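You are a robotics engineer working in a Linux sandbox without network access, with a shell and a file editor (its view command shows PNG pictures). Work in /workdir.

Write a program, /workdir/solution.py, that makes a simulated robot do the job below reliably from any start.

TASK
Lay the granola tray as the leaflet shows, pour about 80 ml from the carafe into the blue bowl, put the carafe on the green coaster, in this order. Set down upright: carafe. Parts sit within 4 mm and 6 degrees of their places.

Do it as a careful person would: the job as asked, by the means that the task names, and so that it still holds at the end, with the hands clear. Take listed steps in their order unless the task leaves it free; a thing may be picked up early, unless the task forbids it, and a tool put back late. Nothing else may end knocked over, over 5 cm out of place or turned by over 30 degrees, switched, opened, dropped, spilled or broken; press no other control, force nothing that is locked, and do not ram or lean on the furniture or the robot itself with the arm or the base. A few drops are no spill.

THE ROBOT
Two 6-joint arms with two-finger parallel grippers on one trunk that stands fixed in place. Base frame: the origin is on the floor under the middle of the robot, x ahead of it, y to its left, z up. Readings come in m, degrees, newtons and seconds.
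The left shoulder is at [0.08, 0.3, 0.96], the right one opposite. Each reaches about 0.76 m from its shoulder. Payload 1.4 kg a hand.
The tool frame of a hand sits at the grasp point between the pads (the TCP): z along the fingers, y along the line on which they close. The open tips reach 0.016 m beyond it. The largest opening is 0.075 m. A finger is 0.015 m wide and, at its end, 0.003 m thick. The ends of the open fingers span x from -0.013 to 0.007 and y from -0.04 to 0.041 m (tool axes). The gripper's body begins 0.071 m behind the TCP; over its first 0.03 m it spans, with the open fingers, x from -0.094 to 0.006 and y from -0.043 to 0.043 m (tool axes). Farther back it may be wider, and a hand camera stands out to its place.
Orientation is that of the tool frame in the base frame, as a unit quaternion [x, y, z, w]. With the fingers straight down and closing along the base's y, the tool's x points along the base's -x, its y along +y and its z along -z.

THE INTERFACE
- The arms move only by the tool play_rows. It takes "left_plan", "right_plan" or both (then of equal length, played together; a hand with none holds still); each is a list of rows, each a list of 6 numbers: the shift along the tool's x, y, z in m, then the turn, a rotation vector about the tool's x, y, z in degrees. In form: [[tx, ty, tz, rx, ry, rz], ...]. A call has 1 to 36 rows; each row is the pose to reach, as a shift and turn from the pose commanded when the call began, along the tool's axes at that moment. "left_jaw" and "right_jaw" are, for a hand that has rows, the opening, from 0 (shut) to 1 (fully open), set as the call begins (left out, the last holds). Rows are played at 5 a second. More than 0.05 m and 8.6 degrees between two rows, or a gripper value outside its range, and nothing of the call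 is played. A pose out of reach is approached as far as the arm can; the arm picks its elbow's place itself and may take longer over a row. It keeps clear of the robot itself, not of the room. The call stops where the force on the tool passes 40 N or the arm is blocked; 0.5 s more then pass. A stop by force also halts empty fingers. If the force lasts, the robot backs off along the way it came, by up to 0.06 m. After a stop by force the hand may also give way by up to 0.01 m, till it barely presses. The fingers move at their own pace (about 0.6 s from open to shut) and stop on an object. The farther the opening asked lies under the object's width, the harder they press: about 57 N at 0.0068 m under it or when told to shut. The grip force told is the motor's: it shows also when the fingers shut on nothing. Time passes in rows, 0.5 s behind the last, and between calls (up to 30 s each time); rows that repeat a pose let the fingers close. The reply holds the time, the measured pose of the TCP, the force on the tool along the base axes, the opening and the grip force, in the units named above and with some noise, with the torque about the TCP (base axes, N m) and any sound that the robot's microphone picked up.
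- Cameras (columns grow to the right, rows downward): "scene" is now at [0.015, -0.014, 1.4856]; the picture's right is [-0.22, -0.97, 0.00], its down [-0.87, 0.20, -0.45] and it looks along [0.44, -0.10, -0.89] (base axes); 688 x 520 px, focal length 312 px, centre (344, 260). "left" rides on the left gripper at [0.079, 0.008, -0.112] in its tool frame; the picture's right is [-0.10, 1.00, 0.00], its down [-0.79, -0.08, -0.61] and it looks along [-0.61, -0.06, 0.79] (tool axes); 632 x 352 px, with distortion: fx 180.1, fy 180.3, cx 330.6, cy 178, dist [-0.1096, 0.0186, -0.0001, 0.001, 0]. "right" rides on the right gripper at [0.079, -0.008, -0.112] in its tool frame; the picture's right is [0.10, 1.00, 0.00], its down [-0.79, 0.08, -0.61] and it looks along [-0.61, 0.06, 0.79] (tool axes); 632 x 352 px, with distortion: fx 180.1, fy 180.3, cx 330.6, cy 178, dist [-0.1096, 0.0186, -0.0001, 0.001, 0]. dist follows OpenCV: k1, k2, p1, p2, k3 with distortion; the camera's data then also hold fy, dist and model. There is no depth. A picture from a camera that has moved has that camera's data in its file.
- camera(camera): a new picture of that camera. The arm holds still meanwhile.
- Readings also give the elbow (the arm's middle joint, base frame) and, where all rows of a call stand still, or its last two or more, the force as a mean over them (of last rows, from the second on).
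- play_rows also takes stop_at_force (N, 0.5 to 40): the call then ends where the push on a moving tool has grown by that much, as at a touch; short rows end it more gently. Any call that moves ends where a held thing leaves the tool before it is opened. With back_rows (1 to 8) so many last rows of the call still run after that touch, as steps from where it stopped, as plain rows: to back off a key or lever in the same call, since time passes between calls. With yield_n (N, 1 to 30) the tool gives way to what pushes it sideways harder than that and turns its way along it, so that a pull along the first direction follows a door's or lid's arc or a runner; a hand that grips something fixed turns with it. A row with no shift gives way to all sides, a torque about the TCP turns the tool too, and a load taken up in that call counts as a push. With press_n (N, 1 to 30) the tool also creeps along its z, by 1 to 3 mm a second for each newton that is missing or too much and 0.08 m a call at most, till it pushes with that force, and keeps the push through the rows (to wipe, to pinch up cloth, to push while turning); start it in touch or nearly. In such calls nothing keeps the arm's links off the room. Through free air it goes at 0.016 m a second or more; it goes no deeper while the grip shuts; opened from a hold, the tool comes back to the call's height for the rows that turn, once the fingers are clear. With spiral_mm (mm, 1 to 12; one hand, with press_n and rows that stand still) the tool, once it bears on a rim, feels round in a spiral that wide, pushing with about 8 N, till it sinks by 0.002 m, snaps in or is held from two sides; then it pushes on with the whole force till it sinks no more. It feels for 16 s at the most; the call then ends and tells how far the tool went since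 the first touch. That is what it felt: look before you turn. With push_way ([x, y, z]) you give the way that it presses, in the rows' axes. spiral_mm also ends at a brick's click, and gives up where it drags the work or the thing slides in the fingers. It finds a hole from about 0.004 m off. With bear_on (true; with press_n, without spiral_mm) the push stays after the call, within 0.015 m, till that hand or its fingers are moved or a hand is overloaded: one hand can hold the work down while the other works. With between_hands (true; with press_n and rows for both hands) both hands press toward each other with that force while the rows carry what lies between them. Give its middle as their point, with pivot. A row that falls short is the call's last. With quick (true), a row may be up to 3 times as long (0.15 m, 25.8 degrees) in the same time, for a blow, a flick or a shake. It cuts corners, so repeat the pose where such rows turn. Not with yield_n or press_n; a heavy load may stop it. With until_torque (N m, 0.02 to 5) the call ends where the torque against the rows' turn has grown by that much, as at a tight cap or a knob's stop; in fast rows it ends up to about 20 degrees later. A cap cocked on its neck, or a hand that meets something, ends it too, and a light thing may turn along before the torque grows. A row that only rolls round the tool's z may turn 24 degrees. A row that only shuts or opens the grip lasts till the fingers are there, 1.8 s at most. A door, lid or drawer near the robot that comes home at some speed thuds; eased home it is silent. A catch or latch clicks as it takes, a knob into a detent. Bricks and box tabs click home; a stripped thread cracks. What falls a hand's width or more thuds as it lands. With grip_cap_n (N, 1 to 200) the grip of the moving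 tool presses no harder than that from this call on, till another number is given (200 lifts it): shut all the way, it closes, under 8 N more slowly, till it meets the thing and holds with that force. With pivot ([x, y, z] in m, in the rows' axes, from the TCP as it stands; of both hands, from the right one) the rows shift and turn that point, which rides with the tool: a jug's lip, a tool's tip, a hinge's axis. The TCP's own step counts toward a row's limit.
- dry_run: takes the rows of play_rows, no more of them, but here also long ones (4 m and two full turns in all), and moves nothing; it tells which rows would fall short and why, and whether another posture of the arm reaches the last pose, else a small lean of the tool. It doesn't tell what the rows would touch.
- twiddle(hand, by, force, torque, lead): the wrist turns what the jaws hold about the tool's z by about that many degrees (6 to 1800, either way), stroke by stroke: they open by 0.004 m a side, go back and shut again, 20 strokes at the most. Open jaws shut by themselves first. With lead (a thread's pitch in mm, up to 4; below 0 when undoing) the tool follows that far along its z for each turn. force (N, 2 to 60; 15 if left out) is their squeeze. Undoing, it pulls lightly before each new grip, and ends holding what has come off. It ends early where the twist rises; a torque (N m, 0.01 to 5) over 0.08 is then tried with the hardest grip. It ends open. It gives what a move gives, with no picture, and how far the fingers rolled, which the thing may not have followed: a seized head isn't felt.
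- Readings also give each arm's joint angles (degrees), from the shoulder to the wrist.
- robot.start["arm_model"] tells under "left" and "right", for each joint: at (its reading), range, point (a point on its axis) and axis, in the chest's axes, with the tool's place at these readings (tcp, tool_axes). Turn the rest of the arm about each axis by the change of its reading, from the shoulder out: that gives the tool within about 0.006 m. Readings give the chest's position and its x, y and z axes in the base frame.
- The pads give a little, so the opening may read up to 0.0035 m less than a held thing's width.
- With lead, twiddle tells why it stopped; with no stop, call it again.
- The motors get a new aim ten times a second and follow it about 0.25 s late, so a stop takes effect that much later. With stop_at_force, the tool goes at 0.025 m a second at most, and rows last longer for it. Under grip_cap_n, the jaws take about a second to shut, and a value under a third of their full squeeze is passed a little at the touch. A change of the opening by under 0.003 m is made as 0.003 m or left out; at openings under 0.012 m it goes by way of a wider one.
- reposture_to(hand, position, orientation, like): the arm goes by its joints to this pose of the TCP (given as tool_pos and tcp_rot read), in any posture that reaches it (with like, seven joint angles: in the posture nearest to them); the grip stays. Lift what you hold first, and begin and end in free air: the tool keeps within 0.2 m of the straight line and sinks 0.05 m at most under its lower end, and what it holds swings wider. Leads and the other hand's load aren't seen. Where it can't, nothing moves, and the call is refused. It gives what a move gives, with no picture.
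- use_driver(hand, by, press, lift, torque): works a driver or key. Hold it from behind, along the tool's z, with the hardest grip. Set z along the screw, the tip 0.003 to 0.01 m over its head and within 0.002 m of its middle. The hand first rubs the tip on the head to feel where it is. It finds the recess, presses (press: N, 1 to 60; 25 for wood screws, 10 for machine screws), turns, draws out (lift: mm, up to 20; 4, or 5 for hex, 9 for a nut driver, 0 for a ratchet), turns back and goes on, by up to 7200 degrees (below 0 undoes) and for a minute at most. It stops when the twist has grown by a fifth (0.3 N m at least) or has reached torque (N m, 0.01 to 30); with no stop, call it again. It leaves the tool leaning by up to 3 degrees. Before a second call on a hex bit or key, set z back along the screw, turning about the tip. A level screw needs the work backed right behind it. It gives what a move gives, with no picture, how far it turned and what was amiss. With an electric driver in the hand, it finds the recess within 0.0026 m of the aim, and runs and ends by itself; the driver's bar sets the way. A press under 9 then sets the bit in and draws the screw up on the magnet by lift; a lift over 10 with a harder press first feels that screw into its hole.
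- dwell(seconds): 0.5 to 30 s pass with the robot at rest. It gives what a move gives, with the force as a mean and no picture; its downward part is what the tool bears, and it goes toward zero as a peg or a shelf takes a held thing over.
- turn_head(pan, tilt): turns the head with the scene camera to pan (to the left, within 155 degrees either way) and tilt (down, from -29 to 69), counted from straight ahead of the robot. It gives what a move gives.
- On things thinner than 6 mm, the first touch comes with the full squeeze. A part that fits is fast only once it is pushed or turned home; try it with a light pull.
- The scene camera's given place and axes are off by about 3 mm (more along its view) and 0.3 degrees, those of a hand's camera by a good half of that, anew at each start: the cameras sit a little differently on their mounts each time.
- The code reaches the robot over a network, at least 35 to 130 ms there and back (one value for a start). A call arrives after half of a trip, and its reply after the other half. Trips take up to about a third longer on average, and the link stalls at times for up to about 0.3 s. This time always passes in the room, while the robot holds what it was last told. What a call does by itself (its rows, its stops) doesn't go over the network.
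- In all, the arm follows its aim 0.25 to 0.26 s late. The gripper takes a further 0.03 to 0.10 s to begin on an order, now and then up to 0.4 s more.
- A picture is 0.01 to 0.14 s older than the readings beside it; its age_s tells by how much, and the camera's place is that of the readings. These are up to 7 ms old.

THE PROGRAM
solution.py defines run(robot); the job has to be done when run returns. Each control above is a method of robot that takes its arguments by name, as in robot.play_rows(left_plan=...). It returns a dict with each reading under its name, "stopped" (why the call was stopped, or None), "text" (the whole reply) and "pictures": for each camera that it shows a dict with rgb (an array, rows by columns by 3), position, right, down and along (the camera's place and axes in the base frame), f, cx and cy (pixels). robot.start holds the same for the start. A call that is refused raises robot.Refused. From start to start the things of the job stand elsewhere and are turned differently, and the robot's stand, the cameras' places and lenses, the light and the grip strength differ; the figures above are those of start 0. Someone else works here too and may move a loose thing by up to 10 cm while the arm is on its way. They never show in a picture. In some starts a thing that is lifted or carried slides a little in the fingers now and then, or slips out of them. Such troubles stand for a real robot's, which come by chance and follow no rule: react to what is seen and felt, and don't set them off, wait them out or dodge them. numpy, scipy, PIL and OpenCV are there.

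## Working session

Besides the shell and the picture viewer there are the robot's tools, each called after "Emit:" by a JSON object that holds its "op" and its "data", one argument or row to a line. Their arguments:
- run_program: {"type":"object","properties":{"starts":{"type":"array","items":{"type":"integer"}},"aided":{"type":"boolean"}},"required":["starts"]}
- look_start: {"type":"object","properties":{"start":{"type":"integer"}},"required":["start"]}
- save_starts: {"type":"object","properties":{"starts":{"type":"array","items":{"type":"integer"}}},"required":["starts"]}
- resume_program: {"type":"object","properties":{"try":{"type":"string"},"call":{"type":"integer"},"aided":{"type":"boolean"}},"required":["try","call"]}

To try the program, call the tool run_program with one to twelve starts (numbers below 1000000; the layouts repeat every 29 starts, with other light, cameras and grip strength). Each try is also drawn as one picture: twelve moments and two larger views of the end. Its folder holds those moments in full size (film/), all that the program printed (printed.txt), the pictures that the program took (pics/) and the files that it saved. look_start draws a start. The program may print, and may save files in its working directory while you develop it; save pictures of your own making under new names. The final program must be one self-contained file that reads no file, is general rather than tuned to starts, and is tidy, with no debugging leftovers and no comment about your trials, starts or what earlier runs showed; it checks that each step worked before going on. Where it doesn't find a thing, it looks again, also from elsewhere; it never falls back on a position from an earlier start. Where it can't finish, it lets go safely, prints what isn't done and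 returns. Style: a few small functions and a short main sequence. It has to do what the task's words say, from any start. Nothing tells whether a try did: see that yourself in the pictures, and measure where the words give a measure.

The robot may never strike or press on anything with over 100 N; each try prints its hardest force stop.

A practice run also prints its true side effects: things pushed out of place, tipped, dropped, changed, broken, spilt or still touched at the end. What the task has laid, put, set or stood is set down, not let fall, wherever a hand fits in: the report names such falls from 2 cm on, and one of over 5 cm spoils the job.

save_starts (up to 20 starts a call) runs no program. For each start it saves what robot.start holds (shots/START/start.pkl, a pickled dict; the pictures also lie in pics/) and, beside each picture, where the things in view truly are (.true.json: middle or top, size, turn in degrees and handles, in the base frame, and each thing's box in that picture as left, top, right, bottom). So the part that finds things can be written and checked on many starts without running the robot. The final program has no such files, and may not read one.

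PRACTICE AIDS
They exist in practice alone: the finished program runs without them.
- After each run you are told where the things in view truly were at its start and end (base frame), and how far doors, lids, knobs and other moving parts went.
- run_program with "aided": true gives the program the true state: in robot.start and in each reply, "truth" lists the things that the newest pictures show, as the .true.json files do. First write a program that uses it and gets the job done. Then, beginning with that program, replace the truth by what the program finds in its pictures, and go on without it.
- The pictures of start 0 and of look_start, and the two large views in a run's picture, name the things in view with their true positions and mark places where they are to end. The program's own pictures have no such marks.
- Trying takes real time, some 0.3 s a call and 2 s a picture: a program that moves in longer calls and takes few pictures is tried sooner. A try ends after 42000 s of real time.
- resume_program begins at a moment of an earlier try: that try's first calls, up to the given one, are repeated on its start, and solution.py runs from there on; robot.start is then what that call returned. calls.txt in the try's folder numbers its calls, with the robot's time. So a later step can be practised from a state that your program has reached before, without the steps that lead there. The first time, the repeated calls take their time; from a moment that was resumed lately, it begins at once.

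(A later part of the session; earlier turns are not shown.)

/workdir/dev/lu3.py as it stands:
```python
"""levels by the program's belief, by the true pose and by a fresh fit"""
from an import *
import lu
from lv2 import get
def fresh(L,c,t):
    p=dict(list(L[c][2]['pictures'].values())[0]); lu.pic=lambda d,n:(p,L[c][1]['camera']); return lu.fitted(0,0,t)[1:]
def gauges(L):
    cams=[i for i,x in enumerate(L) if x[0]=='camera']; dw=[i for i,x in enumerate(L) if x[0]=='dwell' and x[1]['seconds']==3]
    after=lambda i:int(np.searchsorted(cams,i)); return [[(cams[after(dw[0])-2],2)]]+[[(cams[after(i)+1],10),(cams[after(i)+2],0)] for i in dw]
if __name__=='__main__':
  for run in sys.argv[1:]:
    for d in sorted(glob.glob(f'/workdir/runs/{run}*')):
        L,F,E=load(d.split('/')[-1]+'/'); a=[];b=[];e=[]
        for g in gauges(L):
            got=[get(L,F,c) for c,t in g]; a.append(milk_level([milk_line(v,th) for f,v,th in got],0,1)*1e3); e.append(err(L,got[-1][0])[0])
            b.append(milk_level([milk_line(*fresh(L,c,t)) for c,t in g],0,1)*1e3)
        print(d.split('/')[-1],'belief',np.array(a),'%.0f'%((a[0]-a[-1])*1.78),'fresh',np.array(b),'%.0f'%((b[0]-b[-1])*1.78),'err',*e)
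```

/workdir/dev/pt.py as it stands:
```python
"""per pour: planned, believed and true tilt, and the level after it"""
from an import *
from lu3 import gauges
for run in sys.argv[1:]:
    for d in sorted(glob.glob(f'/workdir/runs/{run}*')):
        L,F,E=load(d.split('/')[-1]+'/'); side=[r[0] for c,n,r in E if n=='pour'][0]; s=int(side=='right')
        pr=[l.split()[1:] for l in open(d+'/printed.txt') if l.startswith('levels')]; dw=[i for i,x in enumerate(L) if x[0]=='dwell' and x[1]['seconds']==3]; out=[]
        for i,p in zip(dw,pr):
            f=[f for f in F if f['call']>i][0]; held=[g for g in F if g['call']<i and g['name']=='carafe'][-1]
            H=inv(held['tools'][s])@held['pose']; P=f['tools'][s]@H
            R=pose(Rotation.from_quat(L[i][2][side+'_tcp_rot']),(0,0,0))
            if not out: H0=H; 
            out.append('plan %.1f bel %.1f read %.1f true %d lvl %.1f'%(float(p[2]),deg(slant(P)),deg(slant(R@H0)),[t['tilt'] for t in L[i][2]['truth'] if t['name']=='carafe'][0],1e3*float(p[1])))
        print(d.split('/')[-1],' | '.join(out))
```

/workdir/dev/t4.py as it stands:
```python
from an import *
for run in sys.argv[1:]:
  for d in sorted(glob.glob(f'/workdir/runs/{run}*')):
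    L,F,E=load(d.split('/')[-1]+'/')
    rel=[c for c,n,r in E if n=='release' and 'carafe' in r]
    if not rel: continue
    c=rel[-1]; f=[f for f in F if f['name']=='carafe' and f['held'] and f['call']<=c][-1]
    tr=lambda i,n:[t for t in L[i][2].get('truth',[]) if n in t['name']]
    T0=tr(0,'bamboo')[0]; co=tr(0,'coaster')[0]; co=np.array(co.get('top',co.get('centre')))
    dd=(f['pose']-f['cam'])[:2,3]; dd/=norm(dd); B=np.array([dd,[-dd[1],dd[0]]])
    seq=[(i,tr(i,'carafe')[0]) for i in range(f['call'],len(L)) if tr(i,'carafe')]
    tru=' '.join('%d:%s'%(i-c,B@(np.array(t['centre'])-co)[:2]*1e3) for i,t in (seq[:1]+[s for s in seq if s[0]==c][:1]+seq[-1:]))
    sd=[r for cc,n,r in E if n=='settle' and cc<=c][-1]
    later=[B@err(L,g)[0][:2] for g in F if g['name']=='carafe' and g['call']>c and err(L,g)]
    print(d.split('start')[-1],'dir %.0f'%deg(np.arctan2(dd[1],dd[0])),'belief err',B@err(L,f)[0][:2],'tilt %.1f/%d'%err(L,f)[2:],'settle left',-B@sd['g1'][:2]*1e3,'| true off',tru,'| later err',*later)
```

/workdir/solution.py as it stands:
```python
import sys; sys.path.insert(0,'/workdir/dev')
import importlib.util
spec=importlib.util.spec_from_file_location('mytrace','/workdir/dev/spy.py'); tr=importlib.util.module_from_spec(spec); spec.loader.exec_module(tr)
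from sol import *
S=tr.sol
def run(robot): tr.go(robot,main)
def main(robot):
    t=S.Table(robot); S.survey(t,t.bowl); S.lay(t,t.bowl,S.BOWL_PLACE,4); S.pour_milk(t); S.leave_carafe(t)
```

Emit:
{"op": "run_program", "data": {
  "starts": [22,114,116,112,111,105,113,34,39,40,17,20],
  "aided": true
}}

```text
start 22: the program ran to its end; ended at 201 s after 109 calls; force stops 0; side effects: none; picture: runs/040_start22/film.png
truly, at the start (base frame, m): blue bowl middle [0.445, 0.347, 0.768], turned -93.0 degrees; breakfast spoon middle [0.456, -0.395, 0.754], turned 30.0 degrees; syrup pot middle [0.338, -0.33, 0.766], turned -61.0 degrees; large granola cluster middle [0.317, 0.47, 0.755], turned -93.0 degrees; large granola cluster middle [0.294, 0.401, 0.755], turned -43.0 degrees; large granola cluster middle [0.31, 0.331, 0.755], turned 7.0 degrees; bamboo granola tray middle [0.377, 0.078, 0.75], turned -15.0 degrees; carafe middle [0.457, -0.245, 0.8], turned -61.0 degrees; green coaster top [0.263, 0.042, 0.752], turned 165.0 degrees; breakfast fittings tray middle [0.419, -0.33, 0.745], turned -61.0 degrees; breakfast parts tray middle [0.388, 0.396, 0.745], turned -93.0 degrees; breakfast leaflet middle [0.68, 0.127, 0.873], turned -91.0 degrees; granola bar middle [0.56, -0.67, 0.748], turned -87.0 degrees
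truly, at the end (base frame, m): blue bowl middle [0.373, 0.091, 0.772], turned -135.0 degrees; breakfast spoon middle [0.456, -0.395, 0.754], turned 30.0 degrees; syrup pot middle [0.338, -0.33, 0.766], turned -61.0 degrees; bamboo granola tray middle [0.377, 0.078, 0.75], turned -15.0 degrees; carafe middle [0.263, 0.041, 0.808], turned -115.0 degrees; breakfast fittings tray middle [0.419, -0.33, 0.745], turned -61.0 degrees; breakfast parts tray middle [0.388, 0.396, 0.745], turned -93.0 degrees; breakfast leaflet middle [0.68, 0.127, 0.873], turned -91.0 degrees
levels 0.077 0.045 78.34421104054715
levels 0.077 0.0325 83.54733756717147
79 ml poured

start 114: the program ran to its end; ended at 208 s after 111 calls; force stops 0; side effects: none; picture: runs/040_start114/film.png
truly, at the start (base frame, m): blue bowl middle [0.507, 0.373, 0.768], turned -80.0 degrees; breakfast spoon middle [0.481, -0.273, 0.754], turned 100.0 degrees; syrup pot middle [0.38, -0.361, 0.766], turned 10.0 degrees; large granola cluster middle [0.355, 0.463, 0.755], turned -80.0 degrees; large granola cluster middle [0.347, 0.391, 0.755], turned -30.0 degrees; large granola cluster middle [0.379, 0.326, 0.755], turned 20.0 degrees; bamboo granola tray middle [0.412, 0.063, 0.75], turned -85.0 degrees; carafe middle [0.34, -0.221, 0.8], turned 10.0 degrees; green coaster top [0.339, 0.157, 0.752], turned 95.0 degrees; breakfast fittings tray middle [0.408, -0.286, 0.745], turned 10.0 degrees; breakfast parts tray middle [0.441, 0.407, 0.745], turned -80.0 degrees; granola bar middle [0.61, -0.67, 0.748], turned -87.0 degrees
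truly, at the end (base frame, m): blue bowl middle [0.424, 0.072, 0.772], turned -122.0 degrees; breakfast spoon middle [0.481, -0.273, 0.754], turned 100.0 degrees; syrup pot middle [0.38, -0.361, 0.766], turned 10.0 degrees; large granola cluster middle [0.347, 0.391, 0.755], turned -30.0 degrees; large granola cluster middle [0.379, 0.326, 0.755], turned 20.0 degrees; bamboo granola tray middle [0.412, 0.063, 0.75], turned -85.0 degrees; carafe middle [0.339, 0.158, 0.808], turned 14.0 degrees; breakfast parts tray middle [0.441, 0.407, 0.745], turned -80.0 degrees; breakfast leaflet middle [0.744, 0.008, 0.873], turned -84.0 degrees; breakfast fittings tray middle [0.408, -0.286, 0.745], turned 10.0 degrees
levels 0.068 0.037 81.93356130923303
levels 0.068 0.0225 87.73050163268455
81 ml poured

start 116: the program ran to its end; ended at 218 s after 122 calls; force stops 0; side effects: none; picture: runs/040_start116/film.png
truly, at the start (base frame, m): blue bowl middle [0.607, 0.191, 0.768], turned -94.0 degrees; breakfast spoon middle [0.5, -0.549, 0.754], turned -19.0 degrees; syrup pot middle [0.472, -0.417, 0.766], turned -109.0 degrees; large granola cluster middle [0.48, 0.314, 0.755], turned -94.0 degrees; large granola cluster middle [0.456, 0.246, 0.755], turned -44.0 degrees; large granola cluster middle [0.471, 0.175, 0.755], turned 6.0 degrees; bamboo granola tray middle [0.506, -0.115, 0.75], turned -104.0 degrees; carafe middle [0.614, -0.451, 0.8], turned -109.0 degrees; green coaster top [0.467, -0.002, 0.752], turned 76.0 degrees; breakfast parts tray middle [0.55, 0.24, 0.745], turned -94.0 degrees; breakfast fittings tray middle [0.525, -0.478, 0.745], turned -109.0 degrees
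truly, at the end (base frame, m): blue bowl middle [0.519, -0.11, 0.772], turned -116.0 degrees; breakfast spoon middle [0.5, -0.549, 0.754], turned -19.0 degrees; syrup pot middle [0.472, -0.417, 0.766], turned -109.0 degrees; large granola cluster middle [0.48, 0.314, 0.755], turned -94.0 degrees; large granola cluster middle [0.456, 0.246, 0.755], turned -44.0 degrees; large granola cluster middle [0.471, 0.175, 0.755], turned 6.0 degrees; bamboo granola tray middle [0.506, -0.115, 0.75], turned -104.0 degrees; carafe middle [0.467, -0.001, 0.808], turned 9.0 degrees; green coaster top [0.467, -0.002, 0.752], turned 76.0 degrees; breakfast parts tray middle [0.55, 0.24, 0.745], turned -94.0 degrees; breakfast leaflet middle [0.844, -0.116, 0.873], turned -90.0 degrees
levels 0.0685 0.033 81.72921348314607
levels 0.0685 0.025 85.68084488211245
77 ml poured

start 112: the program ran to its end; ended at 220 s after 124 calls; force stops 0; side effects: none; picture: runs/040_start112/film.png
truly, at the start (base frame, m): blue bowl middle [0.509, 0.162, 0.768], turned -88.0 degrees; breakfast spoon middle [0.452, -0.602, 0.754], turned -28.0 degrees; syrup pot middle [0.445, -0.467, 0.766], turned -118.0 degrees; large granola cluster middle [0.37, 0.272, 0.755], turned -88.0 degrees; large granola cluster middle [0.353, 0.201, 0.755], turned -38.0 degrees; large granola cluster middle [0.376, 0.133, 0.755], turned 12.0 degrees; bamboo granola tray middle [0.437, -0.139, 0.75], turned -105.0 degrees; carafe middle [0.58, -0.523, 0.8], turned -118.0 degrees; green coaster top [0.4, -0.025, 0.752], turned 75.0 degrees; breakfast parts tray middle [0.448, 0.205, 0.745], turned -88.0 degrees; breakfast fittings tray middle [0.488, -0.536, 0.745], turned -118.0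 degrees; breakfast leaflet middle [0.743, -0.099, 0.873], turned -91.0 degrees
truly, at the end (base frame, m): blue bowl middle [0.451, -0.135, 0.772], turned -83.0 degrees; breakfast spoon middle [0.452, -0.602, 0.754], turned -28.0 degrees; syrup pot middle [0.445, -0.467, 0.766], turned -118.0 degrees; large granola cluster middle [0.37, 0.272, 0.755], turned -88.0 degrees; large granola cluster middle [0.353, 0.201, 0.755], turned -38.0 degrees; large granola cluster middle [0.376, 0.133, 0.755], turned 12.0 degrees; bamboo granola tray middle [0.437, -0.139, 0.75], turned -105.0 degrees; carafe middle [0.401, -0.026, 0.808], turned -4.0 degrees; green coaster top [0.4, -0.025, 0.752], turned 75.0 degrees; breakfast parts tray middle [0.448, 0.205, 0.745], turned -88.0 degrees; breakfast leaflet middle [0.743, -0.099, 0.873], turned -91.0 degrees
levels 0.08 0.046 77.22247191011238
levels 0.08 0.0345 81.57342452369322
81 ml poured

start 111: the program ran to its end; ended at 221 s after 122 calls; force stops 0; side effects: none; picture: runs/040_start111/film.png
truly, at the start (base frame, m): blue bowl middle [0.55, 0.312, 0.768], turned -98.0 degrees; breakfast spoon middle [0.479, -0.417, 0.754], turned 5.0 degrees; syrup pot middle [0.4, -0.308, 0.766], turned -85.0 degrees; large granola cluster middle [0.431, 0.443, 0.755], turned -98.0 degrees; large granola cluster middle [0.403, 0.377, 0.755], turned -48.0 degrees; large granola cluster middle [0.413, 0.305, 0.755], turned 2.0 degrees; bamboo granola tray middle [0.46, 0.036, 0.75], turned -84.0 degrees; carafe middle [0.543, -0.281, 0.8], turned -85.0 degrees; green coaster top [0.385, 0.128, 0.752], turned 96.0 degrees; breakfast fittings tray middle [0.473, -0.342, 0.745], turned -85.0 degrees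; breakfast parts tray middle [0.496, 0.365, 0.745], turned -98.0 degrees
truly, at the end (base frame, m): blue bowl middle [0.472, 0.042, 0.772], turned -147.0 degrees; breakfast spoon middle [0.479, -0.417, 0.754], turned 5.0 degrees; large granola cluster middle [0.431, 0.443, 0.755], turned -98.0 degrees; large granola cluster middle [0.403, 0.377, 0.755], turned -48.0 degrees; large granola cluster middle [0.413, 0.305, 0.755], turned 2.0 degrees; bamboo granola tray middle [0.46, 0.036, 0.75], turned -84.0 degrees; carafe middle [0.384, 0.13, 0.808], turned -41.0 degrees; green coaster top [0.385, 0.128, 0.752], turned 96.0 degrees; breakfast parts tray middle [0.496, 0.365, 0.745], turned -98.0 degrees; breakfast leaflet middle [0.792, -0.036, 0.873], turned -93.0 degrees
levels 0.0785 0.043000000000000003 77.78334147532975
levels 0.0785 0.0385 81.6255984367367
levels 0.0785 0.0315 83.42559843673669
84 ml poured

start 105: the program ran to its end; ended at 220 s after 120 calls; force stops 0; side effects: none; picture: runs/040_start105/film.png
truly, at the start (base frame, m): blue bowl middle [0.447, 0.301, 0.768], turned -93.0 degrees; breakfast spoon middle [0.548, -0.352, 0.754], turned 90.0 degrees; syrup pot middle [0.433, -0.423, 0.766], turned 0.0 degrees; large granola cluster middle [0.319, 0.423, 0.755], turned -93.0 degrees; large granola cluster middle [0.295, 0.355, 0.755], turned -43.0 degrees; large granola cluster middle [0.311, 0.284, 0.755], turned 7.0 degrees; bamboo granola tray middle [0.373, -0.019, 0.75], turned 90.0 degrees; carafe middle [0.418, -0.278, 0.8], turned 0.0 degrees; green coaster top [0.437, -0.119, 0.752], turned -90.0 degrees; breakfast parts tray middle [0.39, 0.35, 0.745], turned -93.0 degrees; breakfast fittings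 tray middle [0.473, -0.352, 0.745], turned 0.0 degrees; breakfast leaflet middle [0.676, 0.083, 0.873], turned -91.0 degrees
truly, at the end (base frame, m): blue bowl middle [0.36, -0.026, 0.772], turned -130.0 degrees; breakfast spoon middle [0.548, -0.352, 0.754], turned 90.0 degrees; syrup pot middle [0.433, -0.423, 0.766], turned 0.0 degrees; large granola cluster middle [0.319, 0.423, 0.755], turned -93.0 degrees; large granola cluster middle [0.295, 0.355, 0.755], turned -43.0 degrees; large granola cluster middle [0.311, 0.284, 0.755], turned 7.0 degrees; bamboo granola tray middle [0.373, -0.019, 0.75], turned 90.0 degrees; carafe middle [0.437, -0.119, 0.808], turned 10.0 degrees; breakfast fittings tray middle [0.473, -0.352, 0.745], turned 0.0 degrees; breakfast leaflet middle [0.676, 0.083, 0.873], turned -91.0 degrees; breakfast parts tray middle [0.39, 0.35, 0.745], turned -93.0 degrees
levels 0.0665 0.0305 82.5466047874939
levels 0.0665 0.021500000000000002 86.31242382948089
80 ml poured

start 113: the program ran to its end; ended at 209 s after 116 calls; force stops 0; side effects: none; picture: runs/040_start113/film.png
truly, at the start (base frame, m): blue bowl middle [0.509, 0.345, 0.768], turned -81.0 degrees; breakfast spoon middle [0.496, -0.361, 0.754], turned 81.0 degrees; syrup pot middle [0.371, -0.412, 0.766], turned -9.0 degrees; large granola cluster middle [0.359, 0.438, 0.755], turned -81.0 degrees; large granola cluster middle [0.35, 0.366, 0.755], turned -31.0 degrees; large granola cluster middle [0.38, 0.301, 0.755], turned 19.0 degrees; bamboo granola tray middle [0.433, 0.027, 0.75], turned -73.0 degrees; carafe middle [0.379, -0.267, 0.8], turned -9.0 degrees; green coaster top [0.342, 0.104, 0.752], turned 107.0 degrees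; breakfast fittings tray middle [0.422, -0.349, 0.745], turned -9.0 degrees; breakfast parts tray middle [0.443, 0.381, 0.745], turned -81.0 degrees; breakfast leaflet middle [0.733, -0.011, 0.873], turned -83.0 degrees
truly, at the end (base frame, m): blue bowl middle [0.444, 0.038, 0.772], turned -123.0 degrees; breakfast spoon middle [0.496, -0.361, 0.754], turned 81.0 degrees; syrup pot middle [0.371, -0.412, 0.766], turned -9.0 degrees; large granola cluster middle [0.38, 0.301, 0.755], turned 19.0 degrees; bamboo granola tray middle [0.433, 0.027, 0.75], turned -73.0 degrees; carafe middle [0.342, 0.104, 0.808], turned -32.0 degrees; breakfast parts tray middle [0.443, 0.381, 0.745], turned -81.0 degrees; breakfast leaflet middle [0.733, -0.011, 0.873], turned -83.0 degrees; breakfast fittings tray middle [0.422, -0.349, 0.745], turned -9.0 degrees
levels 0.0735 0.043000000000000003 79.6857352222765
levels 0.0735 0.0265 85.60166868073948
84 ml poured

start 34: the program ran to its end; ended at 212 s after 122 calls; force stops 0; side effects: none; picture: runs/040_start34/film.png
truly, at the start (base frame, m): blue bowl middle [0.561, 0.203, 0.768], turned -86.0 degrees; breakfast spoon middle [0.471, -0.589, 0.754], turned 3.0 degrees; syrup pot middle [0.395, -0.478, 0.766], turned -87.0 degrees; large granola cluster middle [0.419, 0.309, 0.755], turned -86.0 degrees; large granola cluster middle [0.404, 0.238, 0.755], turned -36.0 degrees; large granola cluster middle [0.428, 0.17, 0.755], turned 14.0 degrees; bamboo granola tray middle [0.535, -0.087, 0.75], turned -93.0 degrees; carafe middle [0.539, -0.455, 0.8], turned -87.0 degrees; green coaster top [0.475, 0.016, 0.752], turned 87.0 degrees; breakfast parts tray middle [0.498, 0.244, 0.745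], turned -86.0 degrees; breakfast fittings tray middle [0.467, -0.514, 0.745], turned -87.0 degrees
truly, at the end (base frame, m): blue bowl middle [0.548, -0.08, 0.772], turned -77.0 degrees; breakfast spoon middle [0.471, -0.589, 0.754], turned 3.0 degrees; syrup pot middle [0.395, -0.478, 0.766], turned -87.0 degrees; large granola cluster middle [0.419, 0.309, 0.755], turned -86.0 degrees; large granola cluster middle [0.404, 0.238, 0.755], turned -36.0 degrees; large granola cluster middle [0.428, 0.17, 0.755], turned 14.0 degrees; bamboo granola tray middle [0.535, -0.087, 0.75], turned -93.0 degrees; carafe middle [0.474, 0.014, 0.808], turned 10.0 degrees; green coaster top [0.475, 0.016, 0.752], turned 87.0 degrees; breakfast parts tray middle [0.498, 0.244, 0.745], turned -86.0 degrees; breakfast leaflet middle [0.776, 0.003, 0.873], turned -91.0 degrees
levels 0.07100000000000001 0.038 80.70747435271129
levels 0.07100000000000001 0.024 85.64995243359986
84 ml poured

start 39: the program ran to its end; ended at 235 s after 134 calls; force stops 0; side effects: none; picture: runs/040_start39/film.png
truly, at the start (base frame, m): blue bowl middle [0.502, 0.279, 0.768], turned -90.0 degrees; breakfast spoon middle [0.388, -0.433, 0.754], turned -81.0 degrees; syrup pot middle [0.49, -0.345, 0.766], turned -171.0 degrees; large granola cluster middle [0.366, 0.393, 0.755], turned -90.0 degrees; large granola cluster middle [0.347, 0.323, 0.755], turned -40.0 degrees; large granola cluster middle [0.368, 0.253, 0.755], turned 10.0 degrees; bamboo granola tray middle [0.487, -0.023, 0.75], turned -86.0 degrees; carafe middle [0.528, -0.486, 0.8], turned -171.0 degrees; green coaster top [0.415, 0.072, 0.752], turned 94.0 degrees; breakfast parts tray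 middle [0.442, 0.324, 0.745], turned -90.0 degrees; breakfast fittings tray middle [0.462, -0.421, 0.745], turned -171.0 degrees; breakfast leaflet middle [0.739, 0.029, 0.873], turned -92.0 degrees
truly, at the end (base frame, m): blue bowl middle [0.5, -0.014, 0.772], turned -82.0 degrees; breakfast spoon middle [0.388, -0.433, 0.754], turned -81.0 degrees; large granola cluster middle [0.366, 0.393, 0.755], turned -90.0 degrees; large granola cluster middle [0.347, 0.323, 0.755], turned -40.0 degrees; large granola cluster middle [0.368, 0.253, 0.755], turned 10.0 degrees; bamboo granola tray middle [0.487, -0.023, 0.75], turned -86.0 degrees; carafe middle [0.414, 0.073, 0.808], turned -37.0 degrees; green coaster top [0.415, 0.072, 0.752], turned 94.0 degrees; breakfast parts tray middle [0.442, 0.324, 0.745], turned -90.0 degrees; breakfast leaflet middle [0.739, 0.029, 0.873], turned -92.0 degrees
levels 0.074 0.039 79.48138739618955
levels 0.074 0.028 83.56940323451522
82 ml poured

start 40: the program ran to its end; ended at 218 s after 119 calls; force stops 0; side effects: none; picture: runs/040_start40/film.png
truly, at the start (base frame, m): blue bowl middle [0.55, 0.213, 0.768], turned -88.0 degrees; breakfast spoon middle [0.597, -0.369, 0.754], turned 177.0 degrees; syrup pot middle [0.661, -0.487, 0.766], turned 87.0 degrees; large granola cluster middle [0.412, 0.324, 0.755], turned -88.0 degrees; large granola cluster middle [0.394, 0.254, 0.755], turned -38.0 degrees; large granola cluster middle [0.416, 0.185, 0.755], turned 12.0 degrees; bamboo granola tray middle [0.531, -0.102, 0.75], turned -87.0 degrees; carafe middle [0.516, -0.495, 0.8], turned 87.0 degrees; green coaster top [0.461, -0.006, 0.752], turned 93.0 degrees; breakfast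 parts tray middle [0.489, 0.257, 0.745], turned -88.0 degrees; breakfast fittings tray middle [0.593, -0.444, 0.745], turned 87.0 degrees
truly, at the end (base frame, m): blue bowl middle [0.542, -0.095, 0.772], turned -77.0 degrees; breakfast spoon middle [0.597, -0.369, 0.754], turned 177.0 degrees; syrup pot middle [0.661, -0.487, 0.766], turned 87.0 degrees; large granola cluster middle [0.412, 0.324, 0.755], turned -88.0 degrees; large granola cluster middle [0.394, 0.254, 0.755], turned -38.0 degrees; large granola cluster middle [0.416, 0.185, 0.755], turned 12.0 degrees; bamboo granola tray middle [0.531, -0.102, 0.75], turned -87.0 degrees; carafe middle [0.461, -0.006, 0.808], turned -141.0 degrees; green coaster top [0.461, -0.006, 0.752], turned 93.0 degrees; breakfast parts tray middle [0.489, 0.257, 0.745], turned -88.0 degrees; breakfast leaflet middle [0.783, -0.033, 0.873], turned -88.0 degrees
levels 0.0725 0.037 80.09443087445042
levels 0.0725 0.0275 83.99663435579669
80 ml poured

start 17: the program ran to its end; ended at 214 s after 122 calls; force stops 0; side effects: none; picture: runs/040_start17/film.png
truly, at the start (base frame, m): blue bowl middle [0.545, 0.247, 0.768], turned -90.0 degrees; breakfast spoon middle [0.461, -0.428, 0.754], turned -4.0 degrees; syrup pot middle [0.399, -0.308, 0.766], turned -94.0 degrees; large granola cluster middle [0.411, 0.363, 0.755], turned -90.0 degrees; large granola cluster middle [0.391, 0.293, 0.755], turned -40.0 degrees; large granola cluster middle [0.411, 0.224, 0.755], turned 10.0 degrees; bamboo granola tray middle [0.535, -0.03, 0.75], turned -85.0 degrees; carafe middle [0.545, -0.303, 0.8], turned -94.0 degrees; green coaster top [0.461, 0.064, 0.752], turned 95.0 degrees;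 breakfast fittings tray middle [0.467, -0.353, 0.745], turned -94.0 degrees; breakfast parts tray middle [0.486, 0.293, 0.745], turned -90.0 degrees
truly, at the end (base frame, m): blue bowl middle [0.546, -0.021, 0.772], turned -74.0 degrees; breakfast spoon middle [0.461, -0.428, 0.754], turned -4.0 degrees; syrup pot middle [0.399, -0.308, 0.766], turned -94.0 degrees; large granola cluster middle [0.411, 0.363, 0.755], turned -90.0 degrees; large granola cluster middle [0.391, 0.293, 0.755], turned -40.0 degrees; large granola cluster middle [0.411, 0.224, 0.755], turned 10.0 degrees; bamboo granola tray middle [0.535, -0.029, 0.75], turned -85.0 degrees; carafe middle [0.461, 0.063, 0.808], turned -6.0 degrees; green coaster top [0.461, 0.064, 0.752], turned 95.0 degrees; breakfast parts tray middle [0.486, 0.293, 0.745], turned -90.0 degrees; breakfast leaflet middle [0.783, -0.039, 0.873], turned -92.0 degrees; breakfast fittings tray middle [0.467, -0.353, 0.745], turned -94.0 degrees
levels 0.0725 0.0375 80.09443087445042
levels 0.0725 0.0265 84.20098218188365
82 ml poured

start 20: the program ran to its end; ended at 209 s after 116 calls; force stops 0; side effects: none; picture: runs/040_start20/film.png
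truly, at the start (base frame, m): blue bowl middle [0.514, 0.136, 0.768], turned -90.0 degrees; breakfast spoon middle [0.444, -0.524, 0.754], turned 0.0 degrees; syrup pot middle [0.373, -0.41, 0.766], turned -90.0 degrees; large granola cluster middle [0.378, 0.25, 0.755], turned -90.0 degrees; large granola cluster middle [0.359, 0.18, 0.755], turned -40.0 degrees; large granola cluster middle [0.38, 0.11, 0.755], turned 10.0 degrees; bamboo granola tray middle [0.417, -0.132, 0.75], turned -81.0 degrees; carafe middle [0.518, -0.394, 0.8], turned -90.0 degrees; green coaster top [0.338, -0.043, 0.752], turned 99.0 degrees; breakfast parts tray middle [0.453, 0.181, 0.745], turned -90.0 degrees; breakfast fittings tray middle [0.443, -0.449, 0.745], turned -90.0 degrees; breakfast leaflet middle [0.742, -0.129, 0.873], turned -96.0 degrees
truly, at the end (base frame, m): blue bowl middle [0.428, -0.123, 0.772], turned -100.0 degrees; breakfast spoon middle [0.444, -0.524, 0.754], turned 0.0 degrees; syrup pot middle [0.373, -0.41, 0.766], turned -90.0 degrees; large granola cluster middle [0.378, 0.25, 0.755], turned -90.0 degrees; large granola cluster middle [0.359, 0.18, 0.755], turned -40.0 degrees; large granola cluster middle [0.38, 0.11, 0.755], turned 10.0 degrees; bamboo granola tray middle [0.417, -0.132, 0.75], turned -81.0 degrees; carafe middle [0.339, -0.043, 0.808], turned -32.0 degrees; green coaster top [0.338, -0.043, 0.752], turned 99.0 degrees; breakfast parts tray middle [0.453, 0.181, 0.745], turned -90.0 degrees; breakfast leaflet middle [0.742, -0.129, 0.873], turned -96.0 degrees; breakfast fittings tray middle [0.443, -0.449, 0.745], turned -90.0 degrees
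levels 0.0735 0.037 79.6857352222765
levels 0.0735 0.0285 83.16688607204382
80 ml poured
```

```bash
cd /workdir; cp dev/final.py solution.py; cd dev; cp -r parts parts_c11; python pt.py 040; python t4.py 040 | cut -c1-200; grep -c . final.py
```

```text
040_start105 plan 82.5 bel 82.7 read 80.6 true 82 lvl 30.5 | plan 86.3 bel 86.2 read 84.2 true 86 lvl 21.5
040_start111 plan 77.8 bel 77.2 read 74.6 true 78 lvl 43.0 | plan 81.6 bel 80.5 read 78.6 true 79 lvl 38.5 | plan 83.4 bel 82.7 read 81.8 true 82 lvl 31.5
040_start112 plan 77.2 bel 77.1 read 76.4 true 77 lvl 46.0 | plan 81.6 bel 81.0 read 80.1 true 81 lvl 34.5
040_start113 plan 79.7 bel 79.5 read 78.8 true 78 lvl 43.0 | plan 85.6 bel 85.4 read 84.9 true 84 lvl 26.5
040_start114 plan 81.9 bel 81.6 read 82.9 true 80 lvl 37.0 | plan 87.7 bel 87.1 read 88.6 true 86 lvl 22.5
040_start116 plan 81.7 bel 81.7 read 82.8 true 81 lvl 33.0 | plan 85.7 bel 85.2 read 86.9 true 84 lvl 25.0
040_start17 plan 80.1 bel 79.7 read 80.6 true 80 lvl 37.5 | plan 84.2 bel 83.7 read 84.7 true 84 lvl 26.5
040_start20 plan 79.7 bel 79.3 read 75.2 true 80 lvl 37.0 | plan 83.2 bel 82.7 read 78.7 true 83 lvl 28.5
040_start22 plan 78.3 bel 78.1 read 76.4 true 77 lvl 45.0 | plan 83.5 bel 83.0 read 81.1 true 82 lvl 32.5
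040_start34 plan 80.7 bel 80.2 read 80.6 true 80 lvl 38.0 | plan 85.6 bel 85.3 read 85.8 true 85 lvl 24.0
040_start39 plan 79.5 bel 79.3 read 79.9 true 79 lvl 39.0 | plan 83.6 bel 83.2 read 83.7 true 83 lvl 28.0
040_start40 plan 80.1 bel 79.8 read 79.4 true 80 lvl 37.0 | plan 84.0 bel 83.4 read 82.9 true 83 lvl 27.5
105 dir 73 belief err [-1.4 -0.6] tilt 0.2/1 settle left [ 0.2 -0.4] | true off -4:[ 1.5 -1.6] 0:[ 1.2 -0.7] 7:[0. 0.] | later err [ 1.5 -0.4] [ 1.4 -0.2]
111 dir 89 belief err [ 0.7 -0.3] tilt 0.4/2 settle left [0.4 0.5] | true off 0:[-0.  1.] 0:[-0.  1.] 7:[2. 1.] | later err [ 0.5 -0.1] [ 0.7 -0.2]
112 dir 68 belief err [-1.   0.6] tilt 0.1/0 settle left [-0. -0.] | true off 0:[ 0.4 -0.9] 0:[ 0.4 -0.9] 7:[-0.6 -1.3] | later err [-0.3  1.3] [0.  1.2]
113 dir -96 belief err [1.3 0.1] tilt 0.1/1 settle left [ 0.6 -0.3] | true off -2:[-0.1  1. ] 0:[0. 0.] 7:[0. 0.] | later err [ 0.3 -0.6] [ 0.1 -0.6]
114 dir -89 belief err [ 0.9 -0.6] tilt 1.3/2 settle left [-0.3  0.1] | true off -4:[-0.1 -5. ] 0:[-2. -1.] 7:[-1.  0.] | later err [ 0.5 -0.3] [ 0.4 -0.3]
116 dir 70 belief err [-1.   0.1] tilt 0.3/0 settle left [-0.1  0.9] | true off 0:[0.9 0.3] 0:[0.9 0.3] 7:[0.9 0.3] | later err [-0.6 -0.4] [-0.5 -0.4]
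17 dir 59 belief err [2.6 0.9] tilt 0.1/0 settle left [0.6 0.3] | true off 0:[-0.9 -0.5] 0:[-0.9 -0.5] 7:[-0.9 -0.5] | later err [1.1 0.2] [1.2 0.2]
20 dir 90 belief err [-1.7  1.3] tilt 0.1/1 settle left [-0.2 -0.5] | true off 0:[ 1. -1.] 0:[ 1. -1.] 7:[-0. -1.] | later err [-0.8  1.7] [-0.8  2.1]
22 dir -118 belief err [1.6 0.4] tilt 0.4/2 settle left [0.2 0.9] | true off -3:[-0.5  0.9] 0:[-0.5  0.9] 7:[0.9 0.5] | later err [0.3 0.5] [0.1 0.3]
34 dir 50 belief err [2.3 0.6] tilt 0.6/1 settle left [0.5 0.5] | true off -1:[-3.5  1. ] 0:[-1.4  0.1] 7:[-2.2 -0.5] | later err [ 1.2 -0. ] [ 0.8 -0.1]
39 dir 87 belief err [-0.5  1.8] tilt 0.5/0 settle left [-0.1  0.1] | true off -3:[ 2.1 -2.9] 0:[1.9 1.1] 7:[0.9 1. ] | later err [-0.7 -0.4] [-0.5 -0.4]
40 dir 75 belief err [-1.5 -0.6] tilt 0.4/1 settle left [ 0.1 -0.3] | true off -3:[ 1.2 -0.7] 0:[ 1.2 -0.7] 7:[0. 0.] | later err [ 0.2 -0.4] [ 0.1 -0.2]
1102
```

Emit:
{"op": "run_program", "data": {
  "starts": [121,122,123,124,125,126,127,128,129,130]
}}

```text
start 121: the program ran to its end; ended at 806 s after 488 calls; force stops 0; side effects: none; picture: runs/041_start121/film.png
truly, at the start (base frame, m): blue bowl middle [0.561, 0.203, 0.768], turned -86.0 degrees; breakfast spoon middle [0.471, -0.589, 0.754], turned 3.0 degrees; syrup pot middle [0.395, -0.478, 0.766], turned -87.0 degrees; large granola cluster middle [0.419, 0.309, 0.755], turned -86.0 degrees; large granola cluster middle [0.404, 0.238, 0.755], turned -36.0 degrees; large granola cluster middle [0.428, 0.17, 0.755], turned 14.0 degrees; bamboo granola tray middle [0.535, -0.087, 0.75], turned -93.0 degrees; carafe middle [0.539, -0.455, 0.8], turned -87.0 degrees; green coaster top [0.475, 0.016, 0.752], turned 87.0 degrees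; breakfast parts tray middle [0.498, 0.244, 0.745], turned -86.0 degrees; breakfast fittings tray middle [0.467, -0.514, 0.745], turned -87.0 degrees
truly, at the end (base frame, m): blue bowl middle [0.546, -0.082, 0.772], turned -89.0 degrees; breakfast spoon middle [0.529, -0.196, 0.758], turned -3.0 degrees; syrup pot middle [0.608, 0.016, 0.77], turned 47.0 degrees; large granola cluster middle [0.538, -0.065, 0.763], turned -118.0 degrees; large granola cluster middle [0.536, -0.097, 0.763], turned 5.0 degrees; large granola cluster middle [0.566, -0.081, 0.763], turned -41.0 degrees; bamboo granola tray middle [0.535, -0.087, 0.75], turned -93.0 degrees; carafe middle [0.475, 0.014, 0.808], turned 38.0 degrees; green coaster top [0.475, 0.016, 0.752], turned 87.0 degrees; breakfast fittings tray middle [0.467, -0.514, 0.745], turned -87.0 degrees
81 ml poured

start 122: the program ran to its end; ended at 919 s after 549 calls; force stops 0; side effects: none; picture: runs/041_start122/film.png
truly, at the start (base frame, m): blue bowl middle [0.565, 0.262, 0.768], turned -87.0 degrees; breakfast spoon middle [0.511, -0.468, 0.754], turned -2.0 degrees; syrup pot middle [0.445, -0.35, 0.766], turned -92.0 degrees; large granola cluster middle [0.424, 0.369, 0.755], turned -87.0 degrees; large granola cluster middle [0.409, 0.298, 0.755], turned -37.0 degrees; large granola cluster middle [0.432, 0.23, 0.755], turned 13.0 degrees; bamboo granola tray middle [0.479, -0.061, 0.75], turned 171.0 degrees; carafe middle [0.591, -0.34, 0.8], turned -92.0 degrees; green coaster top [0.587, -0.012, 0.752], turned -9.0 degrees; breakfast parts tray middle [0.503, 0.304, 0.745], turned -87.0 degrees; breakfast fittings tray middle [0.514, -0.393, 0.745], turned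 -92.0 degrees
truly, at the end (base frame, m): blue bowl middle [0.482, -0.074, 0.772], turned -101.0 degrees; breakfast spoon middle [0.374, -0.046, 0.758], turned -98.0 degrees; syrup pot middle [0.575, -0.145, 0.77], turned -51.0 degrees; large granola cluster middle [0.478, -0.092, 0.763], turned 121.0 degrees; large granola cluster middle [0.499, -0.069, 0.763], turned -108.0 degrees; large granola cluster middle [0.467, -0.063, 0.763], turned 14.0 degrees; bamboo granola tray middle [0.479, -0.061, 0.75], turned 171.0 degrees; carafe middle [0.588, -0.012, 0.808], turned -141.0 degrees; green coaster top [0.588, -0.012, 0.752], turned -9.0 degrees
the fingers missed the cluster; looking again
80 ml poured

start 123: the program ran to its end; ended at 746 s after 437 calls; force stops 0; side effects: none; picture: runs/041_start123/film.png
truly, at the start (base frame, m): blue bowl middle [0.455, 0.19, 0.768], turned -90.0 degrees; breakfast spoon middle [0.459, -0.385, 0.754], turned 172.0 degrees; syrup pot middle [0.513, -0.508, 0.766], turned 82.0 degrees; large granola cluster middle [0.32, 0.304, 0.755], turned -90.0 degrees; large granola cluster middle [0.301, 0.235, 0.755], turned -40.0 degrees; large granola cluster middle [0.321, 0.165, 0.755], turned 10.0 degrees; bamboo granola tray middle [0.386, -0.091, 0.75], turned -89.0 degrees; carafe middle [0.367, -0.504, 0.8], turned 82.0 degrees; green coaster top [0.319, 0.008, 0.752], turned 91.0 degrees; breakfast parts tray middle [0.395, 0.235, 0.745], turned -90.0 degrees; breakfast fittings tray middle [0.449, -0.46, 0.745], turned 82.0 degrees; breakfast leaflet middle [0.663, -0.032, 0.873], turned -91.0 degrees
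truly, at the end (base frame, m): blue bowl middle [0.4, -0.087, 0.772], turned -90.0 degrees; breakfast spoon middle [0.39, -0.199, 0.758], turned 1.0 degrees; syrup pot middle [0.452, 0.018, 0.77], turned -178.0 degrees; large granola cluster middle [0.418, -0.084, 0.763], turned -153.0 degrees; large granola cluster middle [0.387, -0.103, 0.763], turned -63.0 degrees; large granola cluster middle [0.388, -0.069, 0.763], turned 40.0 degrees; bamboo granola tray middle [0.386, -0.091, 0.75], turned -89.0 degrees; carafe middle [0.319, 0.006, 0.808], turned 135.0 degrees; green coaster top [0.319, 0.007, 0.752], turned 91.0 degrees; breakfast fittings tray middle [0.449, -0.46, 0.745], turned 82.0 degrees
80 ml poured

start 124: the program ran to its end; ended at 1048 s after 599 calls; force stops 0; side effects: none; picture: runs/041_start124/film.png
truly, at the start (base frame, m): blue bowl middle [0.554, 0.354, 0.768], turned -91.0 degrees; breakfast spoon middle [0.522, -0.255, 0.754], turned -172.0 degrees; syrup pot middle [0.606, -0.36, 0.766], turned 98.0 degrees; large granola cluster middle [0.42, 0.47, 0.755], turned -91.0 degrees; large granola cluster middle [0.4, 0.4, 0.755], turned -41.0 degrees; large granola cluster middle [0.419, 0.331, 0.755], turned 9.0 degrees; bamboo granola tray middle [0.474, 0.033, 0.75], turned -93.0 degrees; carafe middle [0.464, -0.394, 0.8], turned 98.0 degrees; green coaster top [0.415, 0.137, 0.752], turned 87.0 degrees; breakfast fittings tray middle [0.531, -0.329, 0.745], turned 98.0 degrees; breakfast parts tray middle [0.494, 0.4, 0.745], turned -91.0 degrees; breakfast leaflet middle [0.768, 0.09, 0.873], turned -87.0 degrees
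truly, at the end (base frame, m): blue bowl middle [0.487, 0.04, 0.772], turned -141.0 degrees; breakfast spoon middle [0.468, -0.075, 0.758], turned -4.0 degrees; syrup pot middle [0.55, 0.136, 0.77], turned -179.0 degrees; large granola cluster middle [0.478, 0.058, 0.763], turned 132.0 degrees; large granola cluster middle [0.477, 0.024, 0.763], turned 137.0 degrees; large granola cluster middle [0.507, 0.038, 0.763], turned -74.0 degrees; bamboo granola tray middle [0.475, 0.033, 0.75], turned -94.0 degrees; carafe middle [0.418, 0.135, 0.808], turned -123.0 degrees; green coaster top [0.417, 0.137, 0.752], turned 86.0 degrees
the left arm was stopped: stopped in row 9 (left hand): the held thing left the tool; the commanded pose is now the measured one; looking again
the left arm was stopped: stopped in row 6 (left hand): the held thing left the tool; the commanded pose is now the measured one; looking again
81 ml poured

start 125: the program ran to its end; ended at 632 s after 366 calls; force stops 0; side effects: none; picture: runs/041_start125/film.png
truly, at the start (base frame, m): blue bowl middle [0.455, 0.19, 0.768], turned -90.0 degrees; breakfast spoon middle [0.302, -0.492, 0.754], turned -90.0 degrees; syrup pot middle [0.417, -0.422, 0.766], turned 180.0 degrees; large granola cluster middle [0.32, 0.304, 0.755], turned -90.0 degrees; large granola cluster middle [0.301, 0.235, 0.755], turned -40.0 degrees; large granola cluster middle [0.321, 0.165, 0.755], turned 10.0 degrees; bamboo granola tray middle [0.403, -0.115, 0.75], turned -99.0 degrees; carafe middle [0.431, -0.567, 0.8], turned 180.0 degrees; green coaster top [0.355, -0.006, 0.752], turned 81.0 degrees; breakfast parts tray middle [0.395, 0.235, 0.745], turned -90.0 degrees; breakfast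 fittings tray middle [0.377, -0.492, 0.745], turned 180.0 degrees; breakfast leaflet middle [0.666, -0.046, 0.873], turned -89.0 degrees
truly, at the end (base frame, m): blue bowl middle [0.416, -0.109, 0.772], turned -84.0 degrees; breakfast spoon middle [0.386, -0.221, 0.758], turned -9.0 degrees; syrup pot middle [0.488, -0.019, 0.77], turned -60.0 degrees; large granola cluster middle [0.434, -0.113, 0.763], turned -18.0 degrees; large granola cluster middle [0.404, -0.126, 0.763], turned -48.0 degrees; large granola cluster middle [0.409, -0.092, 0.763], turned 22.0 degrees; bamboo granola tray middle [0.403, -0.115, 0.75], turned -99.0 degrees; carafe middle [0.355, -0.006, 0.808], turned -39.0 degrees; green coaster top [0.355, -0.006, 0.752], turned 81.0 degrees; breakfast fittings tray middle [0.377, -0.492, 0.745], turned 180.0 degrees
81 ml poured

start 126: the program ran to its end; ended at 785 s after 477 calls; force stops 0; side effects: none; picture: runs/041_start126/film.png
truly, at the start (base frame, m): blue bowl middle [0.502, 0.279, 0.768], turned -90.0 degrees; breakfast spoon middle [0.388, -0.433, 0.754], turned -81.0 degrees; syrup pot middle [0.49, -0.345, 0.766], turned -171.0 degrees; large granola cluster middle [0.366, 0.393, 0.755], turned -90.0 degrees; large granola cluster middle [0.347, 0.323, 0.755], turned -40.0 degrees; large granola cluster middle [0.368, 0.253, 0.755], turned 10.0 degrees; bamboo granola tray middle [0.487, -0.023, 0.75], turned -86.0 degrees; carafe middle [0.528, -0.486, 0.8], turned -171.0 degrees; green coaster top [0.415, 0.072, 0.752], turned 94.0 degrees; breakfast parts tray middle [0.442, 0.324, 0.745], turned -90.0 degrees; breakfast fittings tray middle [0.462, -0.421, 0.745], turned -171.0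 degrees; breakfast leaflet middle [0.739, 0.029, 0.873], turned -92.0 degrees
truly, at the end (base frame, m): blue bowl middle [0.501, -0.015, 0.772], turned -80.0 degrees; breakfast spoon middle [0.497, -0.13, 0.758], turned 4.0 degrees; syrup pot middle [0.548, 0.089, 0.77], turned -77.0 degrees; large granola cluster middle [0.52, -0.013, 0.763], turned -168.0 degrees; large granola cluster middle [0.492, -0.03, 0.763], turned -156.0 degrees; large granola cluster middle [0.49, 0.003, 0.763], turned 46.0 degrees; bamboo granola tray middle [0.488, -0.022, 0.75], turned -86.0 degrees; carafe middle [0.416, 0.073, 0.808], turned -27.0 degrees; green coaster top [0.416, 0.073, 0.752], turned 94.0 degrees; breakfast fittings tray middle [0.462, -0.421, 0.745], turned -171.0 degrees
80 ml poured

start 127: the program ran to its end; ended at 831 s after 501 calls; force stops 0; side effects: none; picture: runs/041_start127/film.png
truly, at the start (base frame, m): blue bowl middle [0.55, 0.213, 0.768], turned -88.0 degrees; breakfast spoon middle [0.597, -0.369, 0.754], turned 177.0 degrees; syrup pot middle [0.661, -0.487, 0.766], turned 87.0 degrees; large granola cluster middle [0.412, 0.324, 0.755], turned -88.0 degrees; large granola cluster middle [0.394, 0.254, 0.755], turned -38.0 degrees; large granola cluster middle [0.416, 0.185, 0.755], turned 12.0 degrees; bamboo granola tray middle [0.531, -0.102, 0.75], turned -87.0 degrees; carafe middle [0.516, -0.495, 0.8], turned 87.0 degrees; green coaster top [0.461, -0.006, 0.752], turned 93.0 degrees; breakfast parts tray middle [0.489, 0.257, 0.745], turned -88.0 degrees; breakfast fittings tray middle [0.593, -0.444, 0.745], turned 87.0 degrees
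truly, at the end (base frame, m): blue bowl middle [0.543, -0.093, 0.772], turned -71.0 degrees; breakfast spoon middle [0.54, -0.208, 0.758], turned 3.0 degrees; syrup pot middle [0.595, 0.011, 0.77], turned 140.0 degrees; large granola cluster middle [0.533, -0.113, 0.763], turned -168.0 degrees; large granola cluster middle [0.563, -0.093, 0.763], turned -23.0 degrees; large granola cluster middle [0.532, -0.078, 0.763], turned 52.0 degrees; bamboo granola tray middle [0.533, -0.101, 0.75], turned -87.0 degrees; carafe middle [0.461, -0.005, 0.808], turned -140.0 degrees; green coaster top [0.462, -0.004, 0.752], turned 93.0 degrees
83 ml poured

start 128: the program ran to its end; ended at 702 s after 413 calls; force stops 0; side effects: none; picture: runs/041_start128/film.png
truly, at the start (base frame, m): blue bowl middle [0.511, 0.19, 0.768], turned -94.0 degrees; breakfast spoon middle [0.34, -0.461, 0.754], turned -104.0 degrees; syrup pot middle [0.469, -0.421, 0.766], turned 166.0 degrees; large granola cluster middle [0.383, 0.312, 0.755], turned -94.0 degrees; large granola cluster middle [0.359, 0.244, 0.755], turned -44.0 degrees; large granola cluster middle [0.375, 0.174, 0.755], turned 6.0 degrees; bamboo granola tray middle [0.42, -0.074, 0.75], turned -176.0 degrees; carafe middle [0.447, -0.566, 0.8], turned 166.0 degrees; green coaster top [0.516, -0.003, 0.752], turned 4.0 degrees; breakfast parts tray middle [0.454, 0.238, 0.745], turned -94.0 degrees; breakfast fittings tray middle [0.413, -0.479, 0.745], turned 166.0 degrees; breakfast leaflet middle [0.742, -0.073, 0.873], turned -85.0 degrees
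truly, at the end (base frame, m): blue bowl middle [0.428, -0.086, 0.772], turned -104.0 degrees; breakfast spoon middle [0.312, -0.083, 0.758], turned -86.0 degrees; syrup pot middle [0.533, -0.135, 0.77], turned -172.0 degrees; bamboo granola tray middle [0.42, -0.074, 0.75], turned -176.0 degrees; carafe middle [0.516, -0.003, 0.808], turned -145.0 degrees; green coaster top [0.516, -0.003, 0.752], turned 4.0 degrees; breakfast fittings tray middle [0.413, -0.479, 0.745], turned 166.0 degrees
79 ml poured

start 129: the program ran to its end; ended at 1481 s after 894 calls; force stops 0; side effects: none; picture: runs/041_start129/film.png
truly, at the start (base frame, m): blue bowl middle [0.556, 0.354, 0.768], turned -94.0 degrees; breakfast spoon middle [0.453, -0.221, 0.754], turned -177.0 degrees; syrup pot middle [0.528, -0.333, 0.766], turned 93.0 degrees; large granola cluster middle [0.43, 0.478, 0.755], turned -94.0 degrees; large granola cluster middle [0.406, 0.41, 0.755], turned -44.0 degrees; large granola cluster middle [0.42, 0.339, 0.755], turned 6.0 degrees; bamboo granola tray middle [0.475, 0.026, 0.75], turned -157.0 degrees; carafe middle [0.384, -0.355, 0.8], turned 93.0 degrees; green coaster top [0.541, 0.125, 0.752], turned 23.0 degrees; breakfast fittings tray middle [0.456, -0.296, 0.745], turned 93.0 degrees; breakfast parts tray middle [0.5, 0.403, 0.745], turned -94.0 degrees; breakfast leaflet middle [0.79, 0.115, 0.873], turned -87.0 degrees
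truly, at the end (base frame, m): blue bowl middle [0.495, 0.027, 0.772], turned -133.0 degrees; breakfast spoon middle [0.386, -0.011, 0.758], turned -66.0 degrees; syrup pot middle [0.61, 0.014, 0.77], turned 77.0 degrees; large granola cluster middle [0.5, 0.009, 0.763], turned 145.0 degrees; large granola cluster middle [0.472, 0.029, 0.763], turned -141.0 degrees; large granola cluster middle [0.504, 0.044, 0.763], turned 8.0 degrees; bamboo granola tray middle [0.483, 0.034, 0.75], turned -156.0 degrees; carafe middle [0.55, 0.134, 0.808], turned 176.0 degrees; green coaster top [0.549, 0.134, 0.752], turned 24.0 degrees
the left arm was stopped: stopped in row 5 (left hand): the held thing left the tool; the commanded pose is now the measured one; looking again
the right arm was stopped: stopped in row 5 (right hand): the held thing left the tool; the commanded pose is now the measured one; looking again
the right arm was stopped: stopped in row 7 (right hand): the held thing left the tool; the commanded pose is now the measured one; looking again
81 ml poured

start 130: the program ran to its end; ended at 848 s after 466 calls; force stops 0; side effects: none; picture: runs/041_start130/film.png
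truly, at the start (base frame, m): blue bowl middle [0.506, 0.397, 0.768], turned -81.0 degrees; breakfast spoon middle [0.595, -0.343, 0.754], turned 84.0 degrees; syrup pot middle [0.474, -0.401, 0.766], turned -6.0 degrees; large granola cluster middle [0.356, 0.489, 0.755], turned -81.0 degrees; large granola cluster middle [0.347, 0.417, 0.755], turned -31.0 degrees; large granola cluster middle [0.377, 0.352, 0.755], turned 19.0 degrees; bamboo granola tray middle [0.444, 0.069, 0.75], turned 9.0 degrees; carafe middle [0.474, -0.255, 0.8], turned -6.0 degrees; green coaster top [0.356, -0.012, 0.752], turned -171.0 degrees; breakfast fittings tray middle [0.521, -0.335, 0.745], turned -6.0 degrees; breakfast parts tray middle [0.44, 0.432, 0.745], turned -81.0 degrees; breakfast leaflet middle [0.738, 0.1, 0.873], turned -87.0 degrees; granola bar middle [0.61, -0.67, 0.748], turned -87.0 degrees
truly, at the end (base frame, m): blue bowl middle [0.437, 0.08, 0.772], turned 170.0 degrees; breakfast spoon middle [0.55, 0.086, 0.758], turned 100.0 degrees; syrup pot middle [0.326, 0.119, 0.77], turned -167.0 degrees; large granola cluster middle [0.42, 0.067, 0.763], turned -131.0 degrees; large granola cluster middle [0.455, 0.072, 0.763], turned -146.0 degrees; large granola cluster middle [0.433, 0.098, 0.763], turned -142.0 degrees; bamboo granola tray middle [0.444, 0.069, 0.75], turned 9.0 degrees; carafe middle [0.357, -0.012, 0.808], turned 34.0 degrees; green coaster top [0.356, -0.012, 0.752], turned -171.0 degrees; breakfast parts tray middle [0.44, 0.432, 0.745], turned -81.0 degrees
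the pot is not where it was; looking again
the pot is not where it was; looking again
the pot is not where it was; looking again
80 ml poured
```

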